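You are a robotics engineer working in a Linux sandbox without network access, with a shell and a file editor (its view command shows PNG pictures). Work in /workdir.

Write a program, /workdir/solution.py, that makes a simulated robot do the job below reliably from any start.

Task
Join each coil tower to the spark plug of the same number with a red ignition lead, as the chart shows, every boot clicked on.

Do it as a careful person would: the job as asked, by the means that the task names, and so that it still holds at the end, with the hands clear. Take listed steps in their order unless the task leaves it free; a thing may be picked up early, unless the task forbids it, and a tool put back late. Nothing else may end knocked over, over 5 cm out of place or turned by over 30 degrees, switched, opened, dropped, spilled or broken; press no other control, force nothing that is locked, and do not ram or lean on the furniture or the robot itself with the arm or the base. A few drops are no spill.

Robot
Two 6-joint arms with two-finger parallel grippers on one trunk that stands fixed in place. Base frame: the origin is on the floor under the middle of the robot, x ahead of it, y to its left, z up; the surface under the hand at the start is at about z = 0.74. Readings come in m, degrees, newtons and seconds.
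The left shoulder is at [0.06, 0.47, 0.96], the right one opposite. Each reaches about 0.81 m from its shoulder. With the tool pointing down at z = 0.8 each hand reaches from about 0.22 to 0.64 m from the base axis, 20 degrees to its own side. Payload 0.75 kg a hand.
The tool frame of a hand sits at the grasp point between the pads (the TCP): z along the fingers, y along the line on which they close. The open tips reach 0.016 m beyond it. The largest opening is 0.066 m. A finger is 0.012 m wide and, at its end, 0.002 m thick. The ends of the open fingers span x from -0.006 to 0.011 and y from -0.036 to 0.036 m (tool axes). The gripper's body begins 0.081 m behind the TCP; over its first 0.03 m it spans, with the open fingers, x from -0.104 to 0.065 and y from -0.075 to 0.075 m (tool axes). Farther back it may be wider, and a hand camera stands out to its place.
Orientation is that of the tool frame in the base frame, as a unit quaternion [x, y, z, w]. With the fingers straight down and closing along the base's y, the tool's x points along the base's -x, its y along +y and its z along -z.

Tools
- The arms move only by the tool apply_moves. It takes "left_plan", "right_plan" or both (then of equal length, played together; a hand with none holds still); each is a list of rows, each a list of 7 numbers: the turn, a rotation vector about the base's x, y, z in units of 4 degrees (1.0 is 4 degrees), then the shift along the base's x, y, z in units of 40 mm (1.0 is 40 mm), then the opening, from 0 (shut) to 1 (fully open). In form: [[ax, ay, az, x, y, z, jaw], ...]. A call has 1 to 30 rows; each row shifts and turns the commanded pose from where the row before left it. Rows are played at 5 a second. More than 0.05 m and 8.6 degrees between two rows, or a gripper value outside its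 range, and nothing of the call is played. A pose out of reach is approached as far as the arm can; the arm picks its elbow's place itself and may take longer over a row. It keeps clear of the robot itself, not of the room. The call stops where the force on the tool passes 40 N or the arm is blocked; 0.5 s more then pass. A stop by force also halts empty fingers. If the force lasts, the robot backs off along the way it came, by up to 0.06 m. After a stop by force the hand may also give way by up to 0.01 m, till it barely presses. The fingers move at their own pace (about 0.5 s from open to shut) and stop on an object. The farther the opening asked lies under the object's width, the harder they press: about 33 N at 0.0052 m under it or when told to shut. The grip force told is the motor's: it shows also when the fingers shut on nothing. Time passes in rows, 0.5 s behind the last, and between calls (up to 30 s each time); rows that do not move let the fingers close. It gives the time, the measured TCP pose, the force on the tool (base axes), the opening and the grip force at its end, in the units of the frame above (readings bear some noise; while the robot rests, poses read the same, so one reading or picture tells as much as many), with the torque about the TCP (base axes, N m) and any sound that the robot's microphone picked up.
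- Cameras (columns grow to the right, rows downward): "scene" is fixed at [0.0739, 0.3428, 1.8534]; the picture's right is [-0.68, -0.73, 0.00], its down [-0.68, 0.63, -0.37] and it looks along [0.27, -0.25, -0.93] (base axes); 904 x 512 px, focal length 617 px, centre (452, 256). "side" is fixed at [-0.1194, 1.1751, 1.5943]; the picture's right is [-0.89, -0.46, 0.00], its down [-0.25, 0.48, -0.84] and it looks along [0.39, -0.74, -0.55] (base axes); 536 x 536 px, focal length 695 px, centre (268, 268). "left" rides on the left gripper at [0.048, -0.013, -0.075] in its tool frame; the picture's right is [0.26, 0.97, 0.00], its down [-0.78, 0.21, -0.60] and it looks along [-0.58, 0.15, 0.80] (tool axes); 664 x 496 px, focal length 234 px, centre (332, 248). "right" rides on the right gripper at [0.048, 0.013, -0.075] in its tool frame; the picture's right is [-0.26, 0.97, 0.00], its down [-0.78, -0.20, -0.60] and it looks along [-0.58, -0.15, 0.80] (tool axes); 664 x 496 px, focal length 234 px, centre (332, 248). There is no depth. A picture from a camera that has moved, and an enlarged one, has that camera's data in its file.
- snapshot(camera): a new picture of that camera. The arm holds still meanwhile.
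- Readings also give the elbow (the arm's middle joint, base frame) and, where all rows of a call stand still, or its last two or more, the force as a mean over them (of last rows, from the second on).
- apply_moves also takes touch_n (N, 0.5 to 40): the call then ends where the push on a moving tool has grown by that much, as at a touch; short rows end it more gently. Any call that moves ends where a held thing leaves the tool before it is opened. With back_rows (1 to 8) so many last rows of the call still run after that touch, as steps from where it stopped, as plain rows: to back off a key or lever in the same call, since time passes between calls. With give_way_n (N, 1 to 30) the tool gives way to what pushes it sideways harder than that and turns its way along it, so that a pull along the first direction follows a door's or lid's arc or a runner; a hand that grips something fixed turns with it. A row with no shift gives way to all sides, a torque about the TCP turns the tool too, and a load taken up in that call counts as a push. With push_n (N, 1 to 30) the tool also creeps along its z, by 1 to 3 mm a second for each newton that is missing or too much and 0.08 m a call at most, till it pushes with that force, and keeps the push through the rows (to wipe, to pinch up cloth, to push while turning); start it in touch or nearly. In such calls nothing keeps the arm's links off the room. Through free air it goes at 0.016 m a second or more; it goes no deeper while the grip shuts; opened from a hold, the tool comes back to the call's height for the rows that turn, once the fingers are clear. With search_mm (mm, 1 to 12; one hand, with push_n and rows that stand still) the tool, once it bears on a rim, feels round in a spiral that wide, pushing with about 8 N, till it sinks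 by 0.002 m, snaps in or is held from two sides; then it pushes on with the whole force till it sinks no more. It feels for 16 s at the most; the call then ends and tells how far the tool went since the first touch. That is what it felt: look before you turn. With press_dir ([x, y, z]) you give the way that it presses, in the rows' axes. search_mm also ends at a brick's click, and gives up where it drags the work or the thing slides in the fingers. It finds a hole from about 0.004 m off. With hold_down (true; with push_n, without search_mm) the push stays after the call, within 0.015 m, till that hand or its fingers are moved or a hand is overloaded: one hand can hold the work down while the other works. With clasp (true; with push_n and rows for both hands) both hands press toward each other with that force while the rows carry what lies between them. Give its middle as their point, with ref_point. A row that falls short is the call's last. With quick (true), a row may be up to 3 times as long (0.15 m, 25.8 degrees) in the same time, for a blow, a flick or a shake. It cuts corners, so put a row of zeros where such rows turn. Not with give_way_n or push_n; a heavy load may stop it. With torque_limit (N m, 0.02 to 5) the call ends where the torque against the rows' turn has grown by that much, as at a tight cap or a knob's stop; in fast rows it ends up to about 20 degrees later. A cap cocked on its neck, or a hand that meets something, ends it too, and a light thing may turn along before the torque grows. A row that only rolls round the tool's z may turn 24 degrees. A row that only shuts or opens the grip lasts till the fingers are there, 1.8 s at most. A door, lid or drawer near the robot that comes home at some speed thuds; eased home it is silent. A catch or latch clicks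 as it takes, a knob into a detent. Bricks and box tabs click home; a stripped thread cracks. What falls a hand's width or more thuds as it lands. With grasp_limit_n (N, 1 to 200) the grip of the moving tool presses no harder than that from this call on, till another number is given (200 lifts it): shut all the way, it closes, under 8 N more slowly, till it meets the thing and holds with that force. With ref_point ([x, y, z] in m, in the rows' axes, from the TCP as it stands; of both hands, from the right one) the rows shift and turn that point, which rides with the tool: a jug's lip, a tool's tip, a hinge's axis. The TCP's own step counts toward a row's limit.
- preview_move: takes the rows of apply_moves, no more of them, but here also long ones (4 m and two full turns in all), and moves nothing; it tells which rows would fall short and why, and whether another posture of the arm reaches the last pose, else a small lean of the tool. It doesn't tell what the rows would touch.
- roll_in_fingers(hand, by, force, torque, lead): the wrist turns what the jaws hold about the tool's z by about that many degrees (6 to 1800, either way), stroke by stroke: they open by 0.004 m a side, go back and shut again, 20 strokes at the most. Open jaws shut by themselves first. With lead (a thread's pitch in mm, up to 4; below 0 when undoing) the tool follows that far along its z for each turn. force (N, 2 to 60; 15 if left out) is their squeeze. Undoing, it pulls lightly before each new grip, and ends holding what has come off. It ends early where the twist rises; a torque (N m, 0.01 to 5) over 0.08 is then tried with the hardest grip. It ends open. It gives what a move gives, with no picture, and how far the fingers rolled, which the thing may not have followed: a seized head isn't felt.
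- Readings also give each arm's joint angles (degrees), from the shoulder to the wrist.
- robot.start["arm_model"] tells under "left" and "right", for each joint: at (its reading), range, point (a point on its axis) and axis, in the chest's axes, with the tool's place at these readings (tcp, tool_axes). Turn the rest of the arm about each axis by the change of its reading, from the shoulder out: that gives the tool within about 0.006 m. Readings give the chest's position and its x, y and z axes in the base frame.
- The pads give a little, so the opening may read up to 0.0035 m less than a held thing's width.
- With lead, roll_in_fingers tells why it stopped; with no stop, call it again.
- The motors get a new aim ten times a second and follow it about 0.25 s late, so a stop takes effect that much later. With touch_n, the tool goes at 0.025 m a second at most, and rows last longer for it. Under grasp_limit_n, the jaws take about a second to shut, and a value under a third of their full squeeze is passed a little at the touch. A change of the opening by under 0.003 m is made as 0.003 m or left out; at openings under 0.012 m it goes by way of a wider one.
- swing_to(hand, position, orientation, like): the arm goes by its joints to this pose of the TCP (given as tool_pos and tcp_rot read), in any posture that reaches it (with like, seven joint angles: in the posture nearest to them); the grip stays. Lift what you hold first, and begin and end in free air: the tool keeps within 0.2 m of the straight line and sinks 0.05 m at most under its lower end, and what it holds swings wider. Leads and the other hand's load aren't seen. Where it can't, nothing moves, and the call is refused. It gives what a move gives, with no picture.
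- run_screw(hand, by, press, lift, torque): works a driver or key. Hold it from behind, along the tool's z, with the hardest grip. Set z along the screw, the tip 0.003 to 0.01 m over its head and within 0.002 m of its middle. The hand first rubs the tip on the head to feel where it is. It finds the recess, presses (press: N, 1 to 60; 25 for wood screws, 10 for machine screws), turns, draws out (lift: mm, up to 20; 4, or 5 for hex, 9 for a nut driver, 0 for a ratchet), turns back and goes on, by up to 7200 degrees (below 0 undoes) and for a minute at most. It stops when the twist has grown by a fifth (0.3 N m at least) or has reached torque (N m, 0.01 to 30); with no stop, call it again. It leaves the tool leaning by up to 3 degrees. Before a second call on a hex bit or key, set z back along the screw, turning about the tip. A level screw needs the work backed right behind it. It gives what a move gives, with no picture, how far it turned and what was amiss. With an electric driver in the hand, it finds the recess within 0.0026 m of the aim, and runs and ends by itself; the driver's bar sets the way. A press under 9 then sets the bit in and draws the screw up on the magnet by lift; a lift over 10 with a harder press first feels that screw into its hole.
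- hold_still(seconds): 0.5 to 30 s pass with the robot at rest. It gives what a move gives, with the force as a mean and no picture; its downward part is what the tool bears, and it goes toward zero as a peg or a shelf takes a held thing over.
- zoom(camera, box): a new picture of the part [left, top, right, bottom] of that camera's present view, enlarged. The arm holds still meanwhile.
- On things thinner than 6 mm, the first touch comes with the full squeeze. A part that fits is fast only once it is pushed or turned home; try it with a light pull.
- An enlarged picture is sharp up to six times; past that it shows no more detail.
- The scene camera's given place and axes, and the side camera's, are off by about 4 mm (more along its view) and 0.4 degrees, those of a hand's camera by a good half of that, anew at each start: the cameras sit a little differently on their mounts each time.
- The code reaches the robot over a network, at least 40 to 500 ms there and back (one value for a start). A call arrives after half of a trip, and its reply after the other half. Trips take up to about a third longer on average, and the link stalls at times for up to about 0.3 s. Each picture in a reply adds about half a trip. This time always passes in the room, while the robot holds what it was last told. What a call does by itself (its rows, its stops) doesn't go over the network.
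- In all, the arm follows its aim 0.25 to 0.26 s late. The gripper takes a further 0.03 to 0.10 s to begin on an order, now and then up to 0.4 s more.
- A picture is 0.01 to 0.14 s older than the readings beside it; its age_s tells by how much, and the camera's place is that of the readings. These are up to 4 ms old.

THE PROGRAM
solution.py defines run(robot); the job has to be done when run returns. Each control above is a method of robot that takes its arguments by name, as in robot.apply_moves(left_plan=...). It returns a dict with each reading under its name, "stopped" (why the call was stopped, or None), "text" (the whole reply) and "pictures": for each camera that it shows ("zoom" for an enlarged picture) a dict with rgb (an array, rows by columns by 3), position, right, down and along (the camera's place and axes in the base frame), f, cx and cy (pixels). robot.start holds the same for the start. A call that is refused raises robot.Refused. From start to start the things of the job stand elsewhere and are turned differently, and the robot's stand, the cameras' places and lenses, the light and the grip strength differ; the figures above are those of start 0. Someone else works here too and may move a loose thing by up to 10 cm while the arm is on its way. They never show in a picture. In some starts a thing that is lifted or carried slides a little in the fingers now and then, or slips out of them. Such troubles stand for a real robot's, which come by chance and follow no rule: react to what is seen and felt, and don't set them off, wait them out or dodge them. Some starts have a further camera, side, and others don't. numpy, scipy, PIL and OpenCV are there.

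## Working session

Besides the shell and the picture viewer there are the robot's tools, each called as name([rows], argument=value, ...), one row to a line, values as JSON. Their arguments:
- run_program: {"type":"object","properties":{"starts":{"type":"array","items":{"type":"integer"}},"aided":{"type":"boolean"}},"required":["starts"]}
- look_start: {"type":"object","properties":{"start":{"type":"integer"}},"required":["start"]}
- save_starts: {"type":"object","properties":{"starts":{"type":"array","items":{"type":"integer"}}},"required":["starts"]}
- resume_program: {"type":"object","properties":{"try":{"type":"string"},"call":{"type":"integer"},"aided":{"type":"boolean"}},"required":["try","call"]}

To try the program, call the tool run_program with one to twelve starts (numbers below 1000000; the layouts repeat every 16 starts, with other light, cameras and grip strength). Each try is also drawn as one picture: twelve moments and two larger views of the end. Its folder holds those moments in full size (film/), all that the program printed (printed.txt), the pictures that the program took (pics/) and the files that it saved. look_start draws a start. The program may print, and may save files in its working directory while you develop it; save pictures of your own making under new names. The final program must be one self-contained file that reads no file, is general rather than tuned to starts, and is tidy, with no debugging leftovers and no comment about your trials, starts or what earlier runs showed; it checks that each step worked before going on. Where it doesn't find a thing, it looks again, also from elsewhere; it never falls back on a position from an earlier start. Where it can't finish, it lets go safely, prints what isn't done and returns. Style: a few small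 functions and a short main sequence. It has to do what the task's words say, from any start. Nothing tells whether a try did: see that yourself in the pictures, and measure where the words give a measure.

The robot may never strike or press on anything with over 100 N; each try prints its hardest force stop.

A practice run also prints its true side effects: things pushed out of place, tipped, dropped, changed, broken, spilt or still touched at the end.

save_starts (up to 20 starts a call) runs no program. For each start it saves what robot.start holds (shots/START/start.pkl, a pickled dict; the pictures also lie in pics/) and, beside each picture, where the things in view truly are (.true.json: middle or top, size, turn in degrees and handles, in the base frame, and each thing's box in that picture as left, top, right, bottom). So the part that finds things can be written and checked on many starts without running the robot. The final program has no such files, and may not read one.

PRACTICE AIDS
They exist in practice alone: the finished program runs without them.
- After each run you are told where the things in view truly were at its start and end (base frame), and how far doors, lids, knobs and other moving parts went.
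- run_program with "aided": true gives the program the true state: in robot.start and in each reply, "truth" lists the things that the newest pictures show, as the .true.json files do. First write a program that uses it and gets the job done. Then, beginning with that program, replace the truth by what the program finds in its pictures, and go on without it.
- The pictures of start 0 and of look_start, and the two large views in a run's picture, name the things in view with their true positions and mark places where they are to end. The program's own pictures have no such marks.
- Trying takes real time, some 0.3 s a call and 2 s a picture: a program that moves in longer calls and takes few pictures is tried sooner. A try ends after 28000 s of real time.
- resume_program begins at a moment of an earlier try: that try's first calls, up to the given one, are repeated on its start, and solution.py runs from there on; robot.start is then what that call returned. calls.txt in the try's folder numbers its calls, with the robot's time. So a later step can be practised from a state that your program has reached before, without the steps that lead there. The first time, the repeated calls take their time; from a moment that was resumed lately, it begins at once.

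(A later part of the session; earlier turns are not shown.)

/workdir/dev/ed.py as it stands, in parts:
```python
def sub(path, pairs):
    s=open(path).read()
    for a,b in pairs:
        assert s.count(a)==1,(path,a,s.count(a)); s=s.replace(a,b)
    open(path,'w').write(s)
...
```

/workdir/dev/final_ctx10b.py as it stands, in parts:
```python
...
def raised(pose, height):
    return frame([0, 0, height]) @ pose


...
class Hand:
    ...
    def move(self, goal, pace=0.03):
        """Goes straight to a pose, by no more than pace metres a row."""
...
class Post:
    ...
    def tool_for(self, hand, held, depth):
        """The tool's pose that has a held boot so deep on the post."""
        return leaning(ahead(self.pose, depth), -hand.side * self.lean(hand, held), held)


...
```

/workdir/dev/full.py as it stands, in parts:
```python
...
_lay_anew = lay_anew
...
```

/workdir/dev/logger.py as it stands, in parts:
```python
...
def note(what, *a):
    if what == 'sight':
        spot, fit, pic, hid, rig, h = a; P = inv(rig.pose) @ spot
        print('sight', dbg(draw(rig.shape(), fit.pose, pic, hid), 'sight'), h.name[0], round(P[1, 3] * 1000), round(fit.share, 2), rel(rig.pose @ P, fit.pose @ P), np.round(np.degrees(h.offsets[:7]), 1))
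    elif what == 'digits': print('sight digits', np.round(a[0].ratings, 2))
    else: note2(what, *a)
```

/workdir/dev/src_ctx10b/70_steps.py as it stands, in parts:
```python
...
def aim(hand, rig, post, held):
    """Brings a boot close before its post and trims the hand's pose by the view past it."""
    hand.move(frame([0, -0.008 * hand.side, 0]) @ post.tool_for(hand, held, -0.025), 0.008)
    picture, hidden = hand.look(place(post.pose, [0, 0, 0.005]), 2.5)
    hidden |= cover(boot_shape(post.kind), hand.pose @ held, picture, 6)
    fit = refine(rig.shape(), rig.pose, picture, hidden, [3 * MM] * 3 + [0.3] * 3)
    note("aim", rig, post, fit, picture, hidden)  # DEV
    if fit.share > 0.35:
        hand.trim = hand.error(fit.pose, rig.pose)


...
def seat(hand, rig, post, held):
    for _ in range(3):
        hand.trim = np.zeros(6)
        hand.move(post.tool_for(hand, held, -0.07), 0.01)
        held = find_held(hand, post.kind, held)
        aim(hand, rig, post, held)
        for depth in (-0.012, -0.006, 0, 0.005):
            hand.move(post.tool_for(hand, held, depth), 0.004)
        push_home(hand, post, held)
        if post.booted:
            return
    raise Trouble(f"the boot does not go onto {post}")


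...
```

```bash
cd /workdir && cat src/60_plan.py src/20_models.py && sed -n 1,80p src/40_rig.py
```

```text
# ---------------------------------------------------------------- planning

def filled(*spans):
    return np.array(list(product(*[np.linspace(low, high, 2 + int((high - low) / 12)) for low, high in spans]))) * MM


FINGERS = [filled((-2 - up / 3, 8 + up / 5), (-17 - 0.42 * up, 17 + 0.42 * up), (14 - up, 14 - up)) for up in range(0, 61, 12)]
GRIPPER = np.concatenate(FINGERS + [filled((-22, 25), (-42, 42), (-68, -46)), filled((-22, 22), (-75, 75), (-100, -68)),
                                    filled((-104, -55), (-23, 23), (-150, -98)), filled((35, 65), (-25, 25), (-95, -70))])
RIG_BOXES = [[(24, 110), (-205, 205), (-60, -41)], [(84, 500), (-205, 205), (-60, 72)], [(52, 84), (-195, -10), (-60, 46)],
             [(28, 84), (20, 190), (-60, 51)], [(-2, 52), (-176, 171), (-60, 6)]]
STAND = np.array([0.18, 0, 0.835])
TRAILING_DISTANCE, STUB, MISS_COST = 0.19, 0.035, 2
DICE = np.random.default_rng(0)

# An errand is to seat a boot on its post or, with a wish, to lay it near that place.
Errand = namedtuple("Errand", "boot post wish cost", defaults=[None, 0])
# held is the boot's pose in the tool's frame; back is how far behind the boot's end its lead is taken.
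Grasp = namedtuple("Grasp", "hand errand tool held back seats")


def chance(idle):
    """Noise on a cost, so that other ways get their turn after some steps without progress."""
    return DICE.normal(0, 0.1 * np.clip(idle - 1, 0, 4))


def hover_pose(tool):
    return frame([0, 0, 0.055] + 0.015 * unit(tool[:3, 0] * [1, 1, 0])) @ tool


def can_take(hand, rig, tool, margin):
    """Whether a hand can take a pose and keep clear of the rig, its boots and the robot's stand."""
    if not (0.22 < hand.stretch(tool) < REACH + 0.01 - margin and abs(hand.twist(tool)) < 150 and hand.wrist_bend(tool) > 7):
        return False
    boxes = np.array(RIG_BOXES + [[(-35, 30), (post.y - 10, post.y + 10), (-60, 10)] for post in rig.posts if post.booted]) * MM
    points = place(tool, GRIPPER)
    local = place(inv(rig.pose), points)
    apart = np.maximum(boxes[:, None, :, 0] - local, local - boxes[:, None, :, 1]).clip(0)
    return min(norm(apart, axis=-1).min(), (points - STAND)[:, ::2].max(1).min()) > margin


def trailing_yaw(way):
    """How far a boot is turned ahead on a way to the left, so that its lead trails and stays on the table."""
    return 40 * np.clip(way / 0.2, -1, 1)


def flat(pose):
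    return np.r_[pose[:2, 3], np.radians(yaw_of(pose[:3, 0]))]


def boot_spots(view, boot):
    """Yields (cost, spot, distance from the mouth) for places on a boot where the fingers might close."""
    for cost, hold in ((0, boot.kind.hold), (0.3, boot.kind.hold + 0.01)):
        spot = ahead(boot.pose, -hold)
        beside = view.at(view.layers, laid(lattice((-8, 0, 8), (-20, -17, -14, 14, 17, 20)), flat(spot)[None]))
        across = view.at(view.layers, laid(lattice(range(-10, 11, 4), [0]), flat(spot)[None]))
        yield cost + 2 * (1 - beside[..., GREEN_SHARE].mean()) + 2 * across[..., RED_SHARE].mean(), spot, hold


def lead_spots(view, boot, reach):
    """The same for places on the boot's lead, up to so far back. The stub next to the boot is stiff enough to carry it."""
    paths, _ = deque(view.follow(boot, reach + 0.05), maxlen=1).pop()
    for index in range(3, int(reach / STEP) + 1, 2):
        (x, y, _), way, back = paths[0, index], paths[0, index - 2, :2] - paths[0, index + 2, :2], index * STEP
        spot = frame([x, y, TABLE + 0.009], heading(yaw_of(way)))
        beside = view.at(view.layers, laid(lattice((-8, 0, 8), (-24, -19, -14, -9, 9, 14, 19, 24)), flat(spot)[None]))
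        doubt = view.at(view.toll, paths[:1, :index + 3, :2]).mean()
        yield 1 + (back > STUB) + 4 * back + 8 * (1 - beside[..., GREEN_SHARE].mean()) + 4 * doubt, spot, boot.kind.length + back


def grasps(hands, errand, spots, idle):
    """Yields (cost, grasp) for the ways to take a boot at some spots. Those that can seat it come cheaper."""
    for (cost, spot, hold), hand, flip, pitch, roll in product(
            spots, hands, (0, 180), (PITCH, FAR_PITCH, 10, 0, -15), (0, -10, 10, -22, 22, -33, 33)):
        tool = grasp_pose(spot @ frame(axes=heading(flip)), pitch, roll)
        held, back = ahead(inv(grasp_pose(frame(axes=heading(flip)), pitch)), hold), max(0, hold - errand.boot.kind.length)
        straight = errand.wish is None and hand in errand.post.hands and not back and not flip and pitch >= 10
        lean = errand.post.lean(hand, held) / MOST_LEAN if straight else np.inf
        cost += 0.3 * lean ** 4 if lean <= 1 else 1.1 + 0.4 * min(idle, 2)
        cost += flip / 400 + abs(pitch - (0 if flip else PITCH)) / 60 + abs(roll) / 100 + (roll / 30) ** 2
        yield errand.cost + cost + chance(idle), Grasp(hand, errand, tool, held, back, lean <= 1)


def best_grasp(rig, options):
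    """The cheapest grasp that its hand can get at, or None. Each earlier miss at its place makes a grasp dearer."""
    def price(option):
        return option[0] + MISS_COST * sum(norm(option[1].tool[:3, 3] - miss) < 0.02 for miss in rig.misses)

    for _, grasp in sorted(options, key=price):
        if can_take(grasp.hand, rig, grasp.tool, 0.006) and can_take(grasp.hand, rig, hover_pose(grasp.tool), 0.003):
            note("grasp", _, grasp)  # DEV
            return grasp
    return None


def choose_place(rig, view, grasp, anchor, idle):
    """The tool's pose for laying a boot where it lies free and a hand that serves its post can take it up.
    anchor is the post that holds the lead's other end, if any."""
    (boot, post, wish, _), giver = grasp.errand, grasp.hand
    kind, old = boot.kind, boot.pose[:2, 3]
    if grasp.back and wish is None:
        wish = place(post.pose, [-0.06, 0, 0])
    taker = giver if wish is not None or giver in post.hands else post.hands[0]
    points = np.array(list(product(np.arange(0.27, 0.5, 0.015), np.arange(-0.51, 0.52, 0.015))))
    if grasp.back > STUB:
        way = unit(old - points)
        spots = np.c_[points + way * (grasp.back + kind.length), np.arctan2(way[:, 1], way[:, 0])]
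        costs = 10 * (grasp.back + kind.length + 0.06 - norm(old - points, axis=1)).clip(0) + 0.5 * np.abs(spots[:, 2])
    else:
        spots = np.c_[np.repeat(points + [kind.hold, 0], 7, 0), np.tile(np.radians(np.arange(-45, 46, 15)), len(points))]
        points = np.repeat(points, 7, 0)
        costs = 0.5 * np.abs(spots[:, 2] - np.radians(trailing_yaw(spots[:, 1] - old[1]))) + 8 * (0.44 - spots[:, 0]).clip(0)
    for width, weight in ((24, 5), (40, 1.5)):
        ground = laid(lattice(np.linspace(-kind.length / MM - 5, 10, 12), np.linspace(-width, width, 13)), spots)
        costs += weight * (1 - view.at(view.layers, ground)[..., GREEN_SHARE].mean(1))
    costs += 0.5 * norm(spots[:, :2] - old, axis=1) if wish is None else 10 * norm(spots[:, :2] - wish[:2], axis=1)
    costs += 20 * (0.08 - view.at(view.table, spots[:, None, :2])[:, 0]).clip(0)
    if anchor:
        costs += 100 * (norm(points - anchor.pose[:2, 3], axis=1) - 0.7 * LEAD_LENGTH).clip(0)
    fallback = None
    for x, y, yaw in spots[np.argsort(costs + [0.3 * chance(idle) for _ in costs])]:
        pose = frame([x, y, TABLE + kind.radius], heading(np.degrees(yaw)))
        tools = (leaning(pose, lean, grasp.held) for lean in (0, -12, 12, -24, 24))
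        tool = next((tool for tool in tools if can_take(giver, rig, tool, 0.015)), None)
        if tool is not None and can_take(taker, rig, pose @ inv(usual_hold(kind)), 0.025):
            return tool
        fallback = tool if fallback is None else fallback
    if fallback is None:
        raise Trouble("there is no room to lay the boot down")
    return fallback


def effort(boot, post):
    """How hard it is to bring a boot to a post; over 1 where it has to change hands."""
    tool = boot.pose @ inv(usual_hold(boot.kind, FAR_PITCH))
    return min((hand.stretch(tool) > REACH) + post.distance(hand) ** 4 for hand in post.hands)


def rank_leads(rig, view, idle):
    """The loose leads in their order, each with its pair of posts. The pairs are shared out so that few boots have
    to change hands; those that do go early, while the table is free, but no lead is laid over loose boots."""
    pairs = rig.open_pairs()
    leads = view.leads(len(pairs))
    if not leads:
        raise Trouble("no loose boot is to be seen")
    places = [[rig.local(boot.pose)[1] for boot in lead] for lead in leads]
    efforts = np.array([[sum(effort(boot, pair[boot.kind.name]) for boot in lead) for pair in pairs] for lead in leads])
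    options = []
    for row, column in zip(*linear_sum_assignment(efforts * [[1 + 0.1 * abs(np.mean(ys))] for ys in places])):
        span = places[row] + [(post.y + 70 * post.kind.side) * MM for post in pairs[column].values()]
        covered = sum(min(span) < y < max(span) for other, ys in enumerate(places) if other != row for y in ys)
        urgency = efforts[row, column] - 2 * covered - abs(np.mean(places[row])) + 1.5 * chance(idle)
        options.append((urgency, leads[row], pairs[column]))
    note("leads", options, places)  # DEV
    return [option[1:] for option in sorted(options, key=lambda option: -option[0])]


def first_errands(rig, lead, pair):
    """What may be done next with a loose lead. The boot that has to cross over goes first, unless seating it would
    drag the other under a seated lead: then it is left well to one side of the other's post while that is served.
    A post that had to be unplugged is served last next time. A boot that is hard to get at is drawn out by the other."""
    side = np.sign(sum(rig.local(boot.pose)[1] for boot in lead))
    errands = [Errand(boot, pair[boot.kind.name]) for boot in sorted(lead, key=lambda boot: side * boot.kind.side)]
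    if len(errands) == 1:
        return errands
    far, near = errands
    drags = any(post.booted and side * (post.y - far.post.y) * MM > TRAILING_DISTANCE for post in rig.posts)
    if drags and near.post.pulls % 2 == 0:
        outside = side * (rig.local(far.boot.pose)[1] - near.post.y * MM)
        if outside < -0.07 or (outside > TRAILING_DISTANCE and near.post.hands[0] in far.post.hands):
            errands.reverse()
        elif near.post.hands[0] in far.post.hands:
            errands[0] = far._replace(wish=place(near.post.pose, [-0.05, -0.14 * side, 0]))
    first, other = errands
    return [first, other._replace(wish=other.boot.pose[:3, 3] + [-0.12, 0.04 * side, 0], cost=1.2)]


# ---------------------------------------------------------------- shapes (mm)

# The rig's x is the way a boot is pushed, from the tips of the posts; its z is 0 at their axes.
TABLE, POST_HEIGHT = 0.74, 0.05
Kind = namedtuple("Kind", "name side posts face seat radius length hold profile")
GREY = Kind("tower", 1, (165, 125, 85, 45), 27.9, 0.0207, 0.0096, 0.044, 0.020,
            [(0, 10.1), (3.1, 10.2), (4.2, 9.6), (29.4, 9.6), (31.1, 10.2), (33, 10.2), (40, 5.2), (44, 4.8)])
BLACK = Kind("plug", -1, (-35, -80, -125, -170), 51.8, 0.030, 0.0086, 0.060, 0.034,
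             [(0, 9.1), (3.2, 9.2), (4.2, 8.6), (45.2, 8.6), (46.7, 9.3), (48.7, 9.3), (56, 5.2), (60, 4.8)])
KINDS = GREY, BLACK
DIGITS = {
    1: [(-1.6, 9.8), (-6.3, 6.8), (-6.3, 3.6), (-1.6, 6.4), (-1.6, -6.7), (-6.4, -6.7), (-6.4, -9.7), (7, -9.7),
        (7, -6.7), (2.4, -6.7), (2.4, 9.8)],
    2: [(-3.9, 9), (-5.8, 7.2), (-6.8, 4.1), (-3.1, 3.9), (-2.3, 5.8), (-0.2, 6.7), (1.8, 5.9), (2.3, 4.2), (1.4, 2),
        (-4, -2.8), (-6, -5.3), (-7.1, -7.3), (-7.1, -9.8), (6.3, -9.8), (6.3, -6.7), (-2.5, -6.7), (-1.1, -4.8),
        (4, -0.5), (5.6, 1.7), (6.2, 4.5), (5.4, 7.4), (3.7, 8.9), (-0.3, 9.9)],
    3: [(-0.3, 9.9), (-3.7, 9.2), (-6, 7.4), (-6.9, 4.5), (-3.2, 4.2), (-2.3, 6.2), (-0.3, 6.8), (1.6, 5.9), (2.2, 4.2),
        (1.3, 2.3), (-2.4, 1.8), (-2.4, -1.3), (0.4, -1.5), (2, -2.3), (2.6, -4), (1.6, -6), (-0.6, -6.6), (-2.6, -5.8),
        (-3.5, -3.7), (-7.4, -4.1), (-6.4, -7.1), (-4.3, -8.9), (-0.5, -9.8), (3.6, -9), (5.8, -6.9), (6.5, -3.9),
        (5.5, -1.3), (2.5, 0.2), (5.2, 2), (6.1, 4.7), (5.4, 7.4), (3.4, 9.2)],
    4: [(0.9, 9.9), (-7.6, -2.7), (-7.6, -5.7), (1.2, -5.7), (1.2, -9.8), (5, -9.8), (5, -5.7), (7.6, -5.7), (7.6, -2.7),
        (5, -2.7), (5, 9.9)]}


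def block(x, y, z, rounding=0):
    corners = np.array(list(product(x, y, z)), float)
    inward = np.sign(corners.mean(0) - corners)[:, None]
    arc = unit(np.array(list(product(range(3), repeat=3))[1:], float)) if rounding else np.zeros((1, 3))
    return (corners[:, None] + rounding * inward * (1 - arc)).reshape(-1, 3) * MM


def turned(profile, y=0):
    """A solid of revolution about x, from (x, radius) pairs."""
    angles = np.arange(32) * np.pi / 16
    return np.concatenate([np.c_[np.full(32, x), y + r * np.cos(angles), r * np.sin(angles)] for x, r in profile]) * MM


def digit_shape(kind, y, number):
    points = np.array(DIGITS[number])
    corners = np.c_[np.full(len(points), kind.face), y - 0.2 - points[:, 0], 29.8 + points[:, 1]] * MM
    return Part(corners, BRIGHT if kind is GREY else DARK, f"digit {y}", True)


def rig_shape(numbers):
    """The rig; numbers maps the y of a post to the digit over it, where that is known."""
    spans = [(y, y + 51.1) for y in np.arange(-4, 4) * 51.1]
    parts = [Part(block((24.5, 124), span, (-49.8, -41.4)), DULL, "base") for span in spans]
    parts += [Part(block((84, 90.2), span, (-41.4, 71.4)), RED, "back") for span in spans]
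    parts += [Part(block((84, 84), (-85, 85), (53.2, 69.4)), BRIGHT, "label"),
              Part(block((51.8, 84), (-194.6, -9.9), (-41.4, 46), 3.2), NEUTRAL, "head"),
              Part(block((27.9, 84), (20.2, 189.6), (-41.4, 45.9), 6), DULL, "coil"),
              Part(block((39, 74), (50, 159), (45.9, 51)), None, "lid")]
    parts += [digit_shape(kind, y, numbers[y]) for kind in KINDS for y in kind.posts if y in numbers]
    for y in GREY.posts:
        parts += [Part(turned([(4.4, 4.7), (7.3, 6.2), (20.7, 6.2)], y), BRIGHT, f"post {y}"),
                  Part(turned([(0, 2.6), (0.5, 3), (4.4, 3)], y), BRASS, f"tip {y}")]
    for y in BLACK.posts:
        parts += [Part(turned([(4.2, 3.3), (9.7, 5.2), (36.2, 5.2)], y), BRIGHT, f"post {y}"),
                  Part(turned([(-2, 3.2), (4.2, 3.2)], y), None, f"tip {y}")]
    return parts


def boot_shape(kind, opening=1.0):
    """A boot, squashed to the jaws' opening, and the start of its lead. x points out of its mouth."""
    rings, squash = [(-x, r) for x, r in kind.profile], min(1, (opening + 0.3 * MM) / (2 * kind.radius))
    parts = [Part(turned(rings[a:b]) * [1, squash, 1], NEUTRAL, "boot") for a, b in ((0, 3), (2, 4), (3, 7), (6, 8))]
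    return parts + [Part(turned([(rings[-1][0], 3.8), (rings[-1][0] - 10, 4.5)]), None, "lead")]


def finger_shapes(opening):
    """Both fingers in the tool's frame."""
    blade = np.array([(-1.9, 0, 15.2), (7.9, 0, 15.2), (-1.9, 2.2, 15.2), (7.9, 2.2, 15.2), (18.9, 5.7, -38.5),
                      (18.9, 24.9, -38.5), (-25.2, 6.1, -53.3), (-25.2, 26.2, -53.3)]) * MM
    knuckle = turned([(7.1, 8.9), (26.2, 8.9)])[:, [1, 0, 2]] + np.array([18.1, 0, -50.6]) * MM
    pieces = (blade, DULL), (knuckle, DULL), (block((-22, 19.5), (6, 26.2), (-72, -55)), None)
    return [Part((points + [0, opening / 2, 0]) * [1, side, 1], cue, f"finger {side}")
            for side in (-1, 1) for points, cue in pieces]


# ---------------------------------------------------------------- the rig

PAD = np.array([3, 0, 8]) * MM
PITCH, FAR_PITCH, MOST_LEAN = 22, 30, 28


def grasp_pose(spot, pitch=PITCH, roll=0):
    """The tool's pose that has a spot on a boot or lead between the finger tips."""
    return spot @ tool_pose((0, 0, 0), 0, pitch, roll) @ frame(-PAD)


def usual_hold(kind, pitch=PITCH):
    """A boot's pose in the tool's frame."""
    return inv(grasp_pose(frame([-kind.hold, 0, 0]), pitch))


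def leaning(boot, lean, held):
    """The tool's pose that has a held boot at a pose, rolled about the boot's axis."""
    return boot @ frame(axes=heading(0, 0, lean)) @ inv(held)


class Post:
    """A tower or plug: its pose at the tip, the hands that reach it, and how much its number looks like each digit."""

    def __init__(self, kind, y, rig, hands):
        self.kind, self.y, self.pose = kind, y, rig @ frame([0, y * MM, 0])
        self.seated = ahead(self.pose, kind.seat)
        near, far = sorted(hands, key=self.distance)
        self.hands = [near, far] if self.lean(far, usual_hold(kind, FAR_PITCH)) <= MOST_LEAN else [near]
        self.ratings = self.number = None
        self.booted, self.clicked, self.pulls = False, False, 0

    def __str__(self):
        return f"{self.kind.name} {self.number or '?'}"

    def distance(self, hand):
        return norm(hand.shoulder - self.pose[:3, 3])

    def depth(self, boot):
        return place(inv(self.pose), boot[:3, 3])[0]

    def lean(self, hand, held):
        """How far a hand has to lean to press a held boot home."""
        home = ahead(self.pose, self.kind.seat + 0.005)
        return next((lean for lean in range(0, 40, 2)
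                     if hand.stretch(leaning(home, -hand.side * lean, held)) < REACH + lean * 0.4 * MM), 40)

    def tool_for(self, hand, held, depth):
        """The tool's pose that has a held boot so deep on the post."""
        return leaning(ahead(self.pose, depth), -hand.side * self.lean(hand, held), held)


class Rig:
    """The coil and the plugs on their stand, with where boots lay before each lead was begun and where grasps missed."""

    def __init__(self):
        self.pose, self.posts, self.resting, self.misses = None, [], {}, []

    def find(self, robot, hands):
        shape, middle = rig_shape({}), frame([0.5, 0, TABLE + POST_HEIGHT])
        poses = pose_grid(middle, [[0.14, 0, 0], [0, 0.2, 0]], 5 * MM, range(-16, 17, 2))
        for camera in fixed_cameras(robot):
            picture = snapshot(robot, camera)
            pose, score = search(shape, poses, picture, blur=2.5, count=150)
            if score > 0.5:
                self.pose = refine(shape, pose, picture, None, [0.02, 0.02, MM, 0.2, 0.2, 5], (4, 3, 2, 2)).pose
                self.posts = [Post(kind, y, self.pose, hands) for kind in KINDS for y in kind.posts]
                return
        raise Trouble("the rig is not to be seen")

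    def local(self, pose):
        return place(inv(self.pose), pose[:3, 3])

    def shape(self):
        """The rig with the digits that have been read and the boots that are on."""
        boots = [Part(turned([(-50, 14), (post.kind.seat / MM, 11)], post.y), None, "boots")
                 for post in self.posts if post.booted]
        return rig_shape({post.y: post.number for post in self.posts if post.number}) + boots
```

```bash
cd /workdir; ls; ls runs | tail -30
```

```text
__pycache__
dev
mk.sh
pics
runs
shots
solution.py
src
start0
036_start119
036_start127
036_start143
036_start150
036_start151
036_start155
036_start159
036_start166
036_start167
036_start183
037_start192
037_start193
037_start194
037_start195
037_start196
037_start197
037_start200
037_start201
037_start202
037_start204
037_start205
037_start206
038_start198
038_start199
038_start203
038_start207
038_start214
038_start215
038_start219
038_start223
```

```bash
cd /workdir && sed -n 80,145p src/40_rig.py; cat runs/038_start223/printed.txt; ls runs/038_start223; wc -l runs/038_start223/calls.txt; ls runs/038_start223/pics | grep zoom | grep png | tr '\n' ' '; cat dev/res.py; cat dev/full.py
```

```text
        return rig_shape({post.y: post.number for post in self.posts if post.number}) + boots

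    def sight(self, hand, spot, view, wide=False):
        """Learns a hand's offsets from a look at a spot of the rig. A wide look is also tried one post to each side."""
        for shift in ((0, 0, 0), (-0.015, 0.01, 0.01), (-0.01, -0.01, 0.02)):
            hand.move(frame(shift) @ view, 0.02)
            picture, hidden = hand.look(spot[:3, 3], 1.2 if wide else 2)
            pose, _ = search(self.shape(), swings(picture, 12 if wide else 4.5) @ self.pose, picture, hidden, picture.f / 100)
            fits = []
            for slip in (0, -0.042, 0.042) if wide else (0,):
                start = (fits[0].pose if fits else pose) @ frame([0, slip, 0])
                fits.append(refine(self.shape(), start, picture, hidden, [0.02] * 3 + [5] * 3, (16, 12, 8, 5, 3, 3)))
            fit = max(fits, key=lambda fit: fit.share)
            note("sight", spot, fit, picture, hidden, self, hand)  # DEV
            if fit.share > 0.55:
                hand.learn(hand.error(fit.pose, self.pose))
                return pose_grid(fit.pose, 1.5 * MM * fit.pose[:3, 1:3].T, 0.5 * MM), picture, hidden
        raise Trouble(f"the {hand.name} hand does not make out the rig")

    def tour(self, hand):
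        """Has a hand look at the whole rig, then at each post that it can reach as its boot will."""
        hand.jaw, hand.offsets, hand.doubt = 1.0, np.zeros(10), OFFSET_DOUBT
        middle = self.pose @ frame([0.03, 0.1 * hand.side, 0])
        view = tool_pose(middle[:3, 3] + [-0.13, 0, 0.14], 0, 15)
        hand.come_over(view)
        self.sight(hand, middle, view, wide=True)
        for post in sorted((post for post in self.posts if hand in post.hands), key=lambda post: post.distance(hand)):
            held = usual_hold(post.kind, PITCH if hand is post.hands[0] else FAR_PITCH)
            with suppress(Trouble):
                seen = self.sight(hand, post.pose @ frame([0.02, 0, 0.01]), raised(post.tool_for(hand, held, -0.04), 0.012))
                post.ratings = post.ratings + [search([digit_shape(post.kind, post.y, number)], *seen)[1] for number in DIGITS]
                note("digits", post)  # DEV
        hand.park()

    def read(self, hands):
        """Reads the numbers of all posts."""
        for post in self.posts:
            post.ratings = np.zeros(len(DIGITS))
        for hand in hands:
            self.tour(hand)
        if any(post.ratings.max() < 0.5 for post in self.posts):
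            raise Trouble("a number is not to be made out")
        for kind in KINDS:
            posts = [post for post in self.posts if post.kind is kind]
            numbers = max(permutations(DIGITS), key=lambda order: sum(post.ratings[n - 1] for post, n in zip(posts, order)))
            for post, number in zip(posts, numbers):
                post.number = number

    def check(self, robot, hands):
        """Books a click that has been heard, and strikes off the boots in whose place the scene camera sees the table."""
        for hand in hands:
            for post in self.posts:
                post.clicked |= post.booted and hand.snapped
            hand.snapped = False
        picture = snapshot(robot, "scene")
        neutral = colour_layers(picture)[..., NEUTRAL_SHARE].copy()
        for post in self.posts:
            points = place(post.pose, np.array([[(x, 0, 0) for x in (-14, -11, -8)]]) * MM)
            note("check", post, sample(neutral, picture.pixels(points)).mean())  # DEV
            if sample(neutral, picture.pixels(points)).mean() < 0.3:
                post.booted = post.clicked = False

    def open_pairs(self):
        """The towers and plugs of like number that are not yet joined."""
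        pairs = [{post.kind.name: post for post in self.posts if post.number == number} for number in DIGITS]
        return [pair for pair in pairs if not all(post.booted for post in pair.values())]
the boot does not go onto tower 1
the boot does not go onto tower 1
the boot does not go onto tower 1
the boot does not go onto tower 1
the boot does not go onto tower 1
the boot does not go onto tower 1
the boot does not go onto tower 1
the boot does not go onto tower 1
the boot does not go onto tower 1
the boot does not go onto tower 1
Not done: no boot is clicked onto tower 1, plug 1
calls.txt
film
film.png
pics
printed.txt
solution.py
1265 runs/038_start223/calls.txt
008_zoom.png 011_zoom.png 013_zoom.png 015_zoom.png 018_zoom.png 020_zoom.png 026_zoom.png 029_zoom.png 031_zoom.png 033_zoom.png 036_zoom.png 038_zoom.png 040_zoom.png 045_zoom.png 046_zoom.png 047_zoom.png 048_zoom.png 052_zoom.png 065_zoom.png 067_zoom.png 092_zoom.png 093_zoom.png 094_zoom.png 095_zoom.png 099_zoom.png 1015_zoom.png 1016_zoom.png 1017_zoom.png 1018_zoom.png 1021_zoom.png 1045_zoom.png 1046_zoom.png 1047_zoom.png 1048_zoom.png 1051_zoom.png 1061_zoom.png 1063_zoom.png 1075_zoom.png 1077_zoom.png 1089_zoom.png 1091_zoom.png 110_zoom.png 1112_zoom.png 1113_zoom.png 1114_zoom.png 1115_zoom.png 1118_zoom.png 112_zoom.png 1132_zoom.png 1134_zoom.png 1146_zoom.png 1148_zoom.png 1160_zoom.png 1162_zoom.png 1183_zoom.png 1184_zoom.png 1185_zoom.png 1186_zoom.png 1189_zoom.png 1203_zoom.png 1205_zoom.png 1217_zoom.png 1219_zoom.png 1231_zoom.png 1233_zoom.png 1254_zoom.png 1255_zoom.png 1256_zoom.png 1257_zoom.png 1260_zoom.png 1274_zoom.png 1276_zoom.png 1288_zoom.png 1290_zoom.png 1302_zoom.png 1304_zoom.png 141_zoom.png 142_zoom.png 143_zoom.png 144_zoom.png 148_zoom.png 167_zoom.png 168_zoom.png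 169_zoom.png 170_zoom.png 192_zoom.png 193_zoom.png 194_zoom.png 195_zoom.png 198_zoom.png 209_zoom.png 212_zoom.png 236_zoom.png 237_zoom.png 238_zoom.png 239_zoom.png 243_zoom.png 271_zoom.png 272_zoom.png 273_zoom.png 274_zoom.png 276_zoom.png 279_zoom.png 281_zoom.png 282_zoom.png 283_zoom.png 284_zoom.png 288_zoom.png 306_zoom.png 307_zoom.png 308_zoom.png 309_zoom.png 311_zoom.png 314_zoom.png 316_zoom.png 317_zoom.png 318_zoom.png 319_zoom.png 323_zoom.png 332_zoom.png 334_zoom.png 361_zoom.png 362_zoom.png 363_zoom.png 364_zoom.png 366_zoom.png 369_zoom.png 371_zoom.png 372_zoom.png 373_zoom.png 374_zoom.png 378_zoom.png 389_zoom.png 391_zoom.png 419_zoom.png 420_zoom.png 421_zoom.png 422_zoom.png 424_zoom.png 427_zoom.png 429_zoom.png 430_zoom.png 431_zoom.png 432_zoom.png 435_zoom.png 445_zoom.png 447_zoom.png 465_zoom.png 466_zoom.png 467_zoom.png 468_zoom.png 470_zoom.png 473_zoom.png 475_zoom.png 476_zoom.png 477_zoom.png 478_zoom.png 482_zoom.png 493_zoom.png 495_zoom.png 504_zoom.png 506_zoom.png 518_zoom.png 520_zoom.png 541_zoom.png 542_zoom.png 543_zoom.png 544_zoom.png 546_zoom.png 549_zoom.png 551_zoom.png 552_zoom.png 553_zoom.png 554_zoom.png 557_zoom.png 572_zoom.png 574_zoom.png 586_zoom.png 588_zoom.png 600_zoom.png 602_zoom.png 623_zoom.png 624_zoom.png 625_zoom.png 626_zoom.png 628_zoom.png 631_zoom.png 633_zoom.png 634_zoom.png 635_zoom.png 636_zoom.png 639_zoom.png 653_zoom.png 655_zoom.png 668_zoom.png 670_zoom.png 682_zoom.png 684_zoom.png 705_zoom.png 706_zoom.png 707_zoom.png 708_zoom.png 710_zoom.png 713_zoom.png 715_zoom.png 716_zoom.png 717_zoom.png 718_zoom.png 721_zoom.png 735_zoom.png 737_zoom.png 750_zoom.png 752_zoom.png 764_zoom.png 766_zoom.png 787_zoom.png 788_zoom.png 789_zoom.png 790_zoom.png 792_zoom.png 795_zoom.png 797_zoom.png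 798_zoom.png 799_zoom.png 800_zoom.png 803_zoom.png 833_zoom.png 834_zoom.png 835_zoom.png 836_zoom.png 840_zoom.png 850_zoom.png 852_zoom.png 864_zoom.png 866_zoom.png 877_zoom.png 879_zoom.png 899_zoom.png 900_zoom.png 901_zoom.png 902_zoom.png 905_zoom.png 915_zoom.png 917_zoom.png 929_zoom.png 931_zoom.png 943_zoom.png 945_zoom.png 966_zoom.png 967_zoom.png 968_zoom.png 969_zoom.png 972_zoom.png 992_zoom.png 993_zoom.png 994_zoom.png 995_zoom.png 998_zoom.png exec(open('/workdir/dev/full.py').read()); exec(open('/workdir/dev/state.py').read())
_experiment = experiment
def experiment(robot):
    global Hand, Rig
    import sys; sys.path.insert(0, '/workdir/dev'); from replay import Fake
    now = robot.start; key = np.r_[now['left_tool_pos'], now['right_tool_pos'], now['time_s'] / 1e4]
    idx = pickle.load(open('/workdir/dev/states/index.pkl', 'rb'))
    run, call = min(idx, key=lambda k: norm(np.r_[idx[k][1], idx[k][2] / 1e4] - key)); print('resumed', run, call)
    robot.start = Fake(run).start
    hands, rig, _ = load_state(run, call, robot)
    for h in hands: h.reply = now
    Hand, Rig = (lambda r, n: hands[n == 'right']), (lambda: rig)
    _experiment(robot)
def paint(o):
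    L = o.layers; grid = np.mgrid[:520, :1040].transpose(1, 2, 0) * CELL + CORNER; im = np.zeros((520, 1040, 3), np.uint8)
    for p, h in o.views[::-1]:
        px = p.pixels(np.dstack([grid, np.full(grid.shape[:2], LEAD_LEVEL)])); m = p.holds(px, -1); im[m] = sample(p.rgb, px)[m][:, ::-1]
    c = lambda p: tuple(int(v) for v in np.round((np.asarray(p)[:2] - CORNER) / CELL)[::-1])
    for b in o.boots: cv2.arrowedLine(im, c(place(b.pose, [-b.kind.length, 0, 0])), c(b.pose[:3, 3]), (255, 255, 0) if b.kind is GREY else (0, 255, 255), 1)
    return im, c
def crop(im): return np.ascontiguousarray(im[::-1, ::-1][130:500, 120:-120])
S = {'boots': []}
def note2(what, *a):
    if what == 'boot': S['boots'].append(f'{a[0].name[0]}{a[2].max():.2f}')
    if what == 'view':
        view, robot = a; im, c = paint(view)
        print('\nVIEW', dbg(crop(im), 'view'), 'call', len(robot.log), 't', robot.log[-1][2].get('time_s'), ' '.join(S['boots']), 'views', len(view.views), 'chk', *S.get('chk', [])); S['boots'] = []; S['chk'] = []
    if what == 'partner':
        view, ends, other, costs, totals = a; im, c = paint(view)
        n = 0
        for i, e in enumerate(ends if other else []):
            j = np.argmin(totals[:-1]) if i == 0 else costs[i].argmin()
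            cv2.polylines(im, [np.array([c(q) for q in view.dev[id(e), j]])], False, (255, 255, 255) if i == 0 else (255, 0, 0), 1)
            if i == 0: n = (len(view.dev[id(e), j]) - 1) * STEP
        print('partner', dbg(crop(im), 'partner'), np.round(costs[0], 1), 'totals', np.round(np.array(totals) - min(totals), 1), 'len', round(n, 3))
    if what == 'check' and (a[0].booted or a[1] > .2): S.setdefault('chk', []).append(f"{'+' if a[0].booted else '-'}{a[1]:.2f}")
    if what == 'grasp':
        S['cost'] = a[0]
    if what == 'goal':
        g, post, goal = a; B = goal @ g.held
        print('grasp', g.hand.name[0], post, 'c', round(S.get('cost', 0), 1), f'back {g.back:.2f}' if g.back else '', '' if g.errand.wish is None else f'wish {np.round(g.errand.wish[:2], 2)}', np.round(g.errand.boot.pose[:2, 3], 2), ypr(g.tool @ DOWN).round(), 'SEAT' if g.seats else f'LAY {np.round(B[:2, 3], 2)} {ypr(B)[0]}')
    if what == 'leads':
        print('partner leads', *[f"{u:.1f}:#{p['tower'].number}{np.round(ys, 2)}" for (u, l, p), ys in zip(*a)])
    if what == 'fit':
        tag, shape, guess, score, fit, pic, hid, extra = a
        print(tag, dbg(draw(shape, fit.pose, pic, hid), tag), round(score, 2), round(fit.share, 2), rel(guess, fit.pose), extra)
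    if what == 'pose':
        tag, h, goal = a; print(tag, len(h.robot.log), rel(goal @ DOWN, h.pose @ DOWN) if tag == 'down' else '', 'z', round(h.pose[2, 3], 4), 'w', h.opening, h.reading('force'))
    if what == 'aim':
        rig, post, fit, pic, hid = a; P = frame([0, post.y * MM, 0])
        print('aim', dbg(draw(rig.shape(), fit.pose, pic, hid), 'aim'), post, round(fit.share, 2), rel(rig.pose @ P, fit.pose @ P))
    if what == 'push':
        f, h, post, held = a; B = inv(post.pose) @ h.pose @ held
        print('  push', len(h.robot.log), f, np.round(B[:3, 3] * 1000, 1), ypr(B), h.reading('force'), h.opening, h.reply.get('heard') or '')
def experiment(robot): real_run(robot)
def experiment(robot):
    import sys, io
    out, sys.stdout = sys.stdout, io.StringIO()
    try: real_run(robot)
    finally:
        text, sys.stdout = sys.stdout.getvalue(), out
        open('trace.txt', 'w').write(text)
        keep = [l[:60] for l in text.split('\n') if l and not l.lstrip().startswith(('sight', 'VIEW', 'grasp ', 'lying', 'down', 'lifted', 'held', 'aim', 'push', 'partner'))]
        print('views', text.count('VIEW'), 'snaps', text.count(' snap'), '|', ' | '.join(keep[-12:]))
        import re
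        print('snap at', *[m for m in re.findall(r'push \d+ (\d+) .* snap', text)], '| held by tail', text.count('PRESS_ON'))
_press_on = press_on
def press_on(post): print('PRESS_ON', post); _press_on(post)
_lay_anew = lay_anew
def lay_anew(rig, view, g): print('TAKE_OFF' if g.errand.post.booted else 'HOIST', g.errand.post); _lay_anew(rig, view, g)
```

```bash
cd /workdir && sed -n 425,505p runs/038_start223/calls.txt | cut -c1-110
```

```text
425 629.1 s zoom
426 633.0 s apply_moves
427 633.3 s zoom
428 636.3 s apply_moves
429 639.2 s apply_moves
430 639.4 s zoom
431 642.5 s apply_moves
432 642.7 s zoom
433 643.0 s zoom
434 643.4 s zoom
435 643.7 s zoom
436 647.5 s apply_moves
437 649.5 s apply_moves
438 651.4 s apply_moves
439 651.7 s zoom
440 653.7 s apply_moves
441 655.2 s apply_moves
442 657.5 s apply_moves
443 658.6 s apply_moves
444 660.3 s apply_moves
445 663.2 s apply_moves
446 665.9 s apply_moves
447 668.4 s apply_moves
448 670.1 s apply_moves
449 670.3 s zoom
450 672.6 s apply_moves
451 672.8 s zoom
452 675.6 s apply_moves
453 677.5 s apply_moves
454 679.3 s apply_moves
455 680.8 s apply_moves
456 682.1 s apply_moves
457 683.6 s apply_moves
458 684.9 s apply_moves
459 686.8 s apply_moves
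460 687.0 s zoom
461 689.2 s apply_moves
462 689.5 s zoom
463 691.5 s apply_moves
464 693.2 s apply_moves
465 694.9 s apply_moves
466 696.6 s apply_moves
467 697.7 s apply_moves
468 698.9 s apply_moves
469 700.0 s apply_moves
470 701.2 s apply_moves
471 702.2 s apply_moves
472 704.3 s apply_moves
473 704.6 s zoom
474 706.6 s apply_moves
475 706.9 s zoom
476 709.0 s apply_moves
477 710.7 s apply_moves
478 712.4 s apply_moves
479 713.9 s apply_moves
480 715.0 s apply_moves
481 716.1 s apply_moves
482 717.2 s apply_moves
483 718.3 s apply_moves
484 719.4 s apply_moves
485 720.9 s apply_moves
486 722.5 s apply_moves
487 723.8 s apply_moves
488 725.7 s apply_moves
489 728.0 s apply_moves
490 729.6 s apply_moves
491 731.4 s apply_moves
492 733.3 s apply_moves
493 736.2 s apply_moves
494 736.4 s snapshot
495 736.8 s zoom
496 737.1 s zoom
497 737.4 s zoom
498 737.7 s zoom
499 741.6 s apply_moves
500 741.8 s zoom
501 744.8 s apply_moves
502 747.8 s apply_moves
503 748.0 s zoom
504 751.0 s apply_moves
505 751.2 s zoom
```

```bash
cd /workdir && python3 - <<'E'
import sys; sys.path.insert(0,'dev')
from ed import sub
sub('src/70_steps.py', [('''    """Brings a boot close before its post and trims the hand's pose by the view past it."""
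''','''    """Brings a boot close before its post, over any lead that hangs there, and trims the hand's pose by the view."""
    hand.move(raised(post.tool_for(hand, held, -0.05), 0.035), 0.01)
'''),
('''            hand.move(post.tool_for(hand, held, depth), 0.004)
''','''            hand.move(post.tool_for(hand, held, depth), 0.004)
            note("push", depth, hand, post, held)  # DEV
''')])
sub('dev/full.py', [("def lay_anew(rig, view, g): print('TAKE_OFF' if g.errand.post.booted else 'HOIST', g.errand.post); _lay_anew(rig, view, g)",
 "def lay_anew(rig, view, g, **k): print('TAKE_OFF' if g.errand.post.booted else 'HOIST', g.errand.post); _lay_anew(rig, view, g, **k)")])
E
grep -n snapshot runs/038_start223/calls.txt | tr '\n' ';'; cat dev/logger.py | head -40; ls shots
```

```text
3:3 4.8 s snapshot;4:4 5.1 s snapshot;5:5 6.8 s snapshot;38:38 49.1 s snapshot;76:76 106.5 s snapshot;118:118 164.8 s snapshot;141:141 203.8 s snapshot;163:163 241.3 s snapshot;204:204 297.8 s snapshot;236:236 354.8 s snapshot;269:269 412.6 s snapshot;321:321 486.0 s snapshot;377:377 564.6 s snapshot;421:421 627.8 s snapshot;494:494 736.4 s snapshot;574:574 844.7 s snapshot;654:654 952.2 s snapshot;734:734 1060.0 s snapshot;779:779 1133.9 s snapshot;844:844 1230.4 s snapshot;910:910 1320.1 s snapshot;936:936 1367.5 s snapshot;959:959 1407.6 s snapshot;989:989 1463.0 s snapshot;1055:1055 1556.2 s snapshot;1125:1125 1650.6 s snapshot;1195:1195 1745.8 s snapshot;1265:1265 1838.9 s snapshot;

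import pickle, time
np.set_printoptions(precision=4, suppress=True, linewidth=200)
class Logged:
    def __init__(s, robot):
        s.r, s.start, s.Refused, s.log = robot, robot.start, robot.Refused, []
    def __getattr__(s, name):
        def call(**kw):
            r = getattr(s.r, name)(**kw)
            s.log.append((name, kw, {k: v for k, v in r.items() if k != 'pictures'}))
            if r.get('stopped'): print('STOP', len(s.log), r['stopped'])
            return r
        return call
    def save(s): pickle.dump((s.log, {k: v for k, v in s.start.items() if k != 'pictures'}), open('log.pkl', 'wb'))
def ypr(T):
    e = Rotation.from_matrix(T[:3, :3]).as_euler('ZXY', degrees=True); return np.round([e[0], -e[2], e[1]], 1)
def show(h, tag=''):
    print(tag, len(h.robot.log), h.name, 't', h.reply['time_s'], h.pose[:3, 3], ypr(h.pose @ DOWN), 'F', h.reading('force'), 'w', h.opening, h.reading('joint angles'))
def dump(im, name): cv2.imwrite(name, im)
def draw(parts,T,pic,hid=None,im=None,gamma=.7):
    if im is None: im=np.ascontiguousarray((255*(pic.rgb/255)**gamma).astype(np.uint8)[:,:,::-1])
    e=outline(parts,T,pic,hid)
    if len(e.points):
        t,w=match(e,T,pic,pic.blurred(.8),3);J,m=misfit(T,pic,e,t)
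        for q,a,b in zip(pic.pixels(place(T,e.points[:,:3])),w,m): cv2.circle(im,tuple(np.round(q).astype(int)),1,(0,255,255) if a>.3 and abs(b)<1.2 else (255,0,255),-1)
    return im
def run(robot):
    robot = Logged(robot)
    try: experiment(robot)
    finally: robot.save()
N = [0]
def rel(A, B):
    D = inv(A) @ B; return f'{np.round(D[:3, 3] * 1000, 1)} {ypr(D)}'
def dbg(im, tag):
    N[0] += 1; cv2.imwrite(f'd{N[0]:03d}_{tag}.jpg', im); return N[0]
def note(what, *a):
    if what == 'sight':
        spot, fit, pic, hid, rig, h = a; P = inv(rig.pose) @ spot
        print('sight', dbg(draw(rig.shape(), fit.pose, pic, hid), 'sight'), h.name[0], round(P[1, 3] * 1000), round(fit.share, 2), rel(rig.pose @ P, fit.pose @ P), np.round(np.degrees(h.offsets[:7]), 1))
0
1
10
103
107
109
11
110
112
118
119
12
123
13
14
15
2
3
4
5
6
7
8
80
85
9
93
95
97
```

save_starts(starts=[223])

```text
shots/223: start.pkl, pics/000_scene.true.json, pics/000_right.true.json, pics/000_left.true.json, pics/000_side.true.json
```

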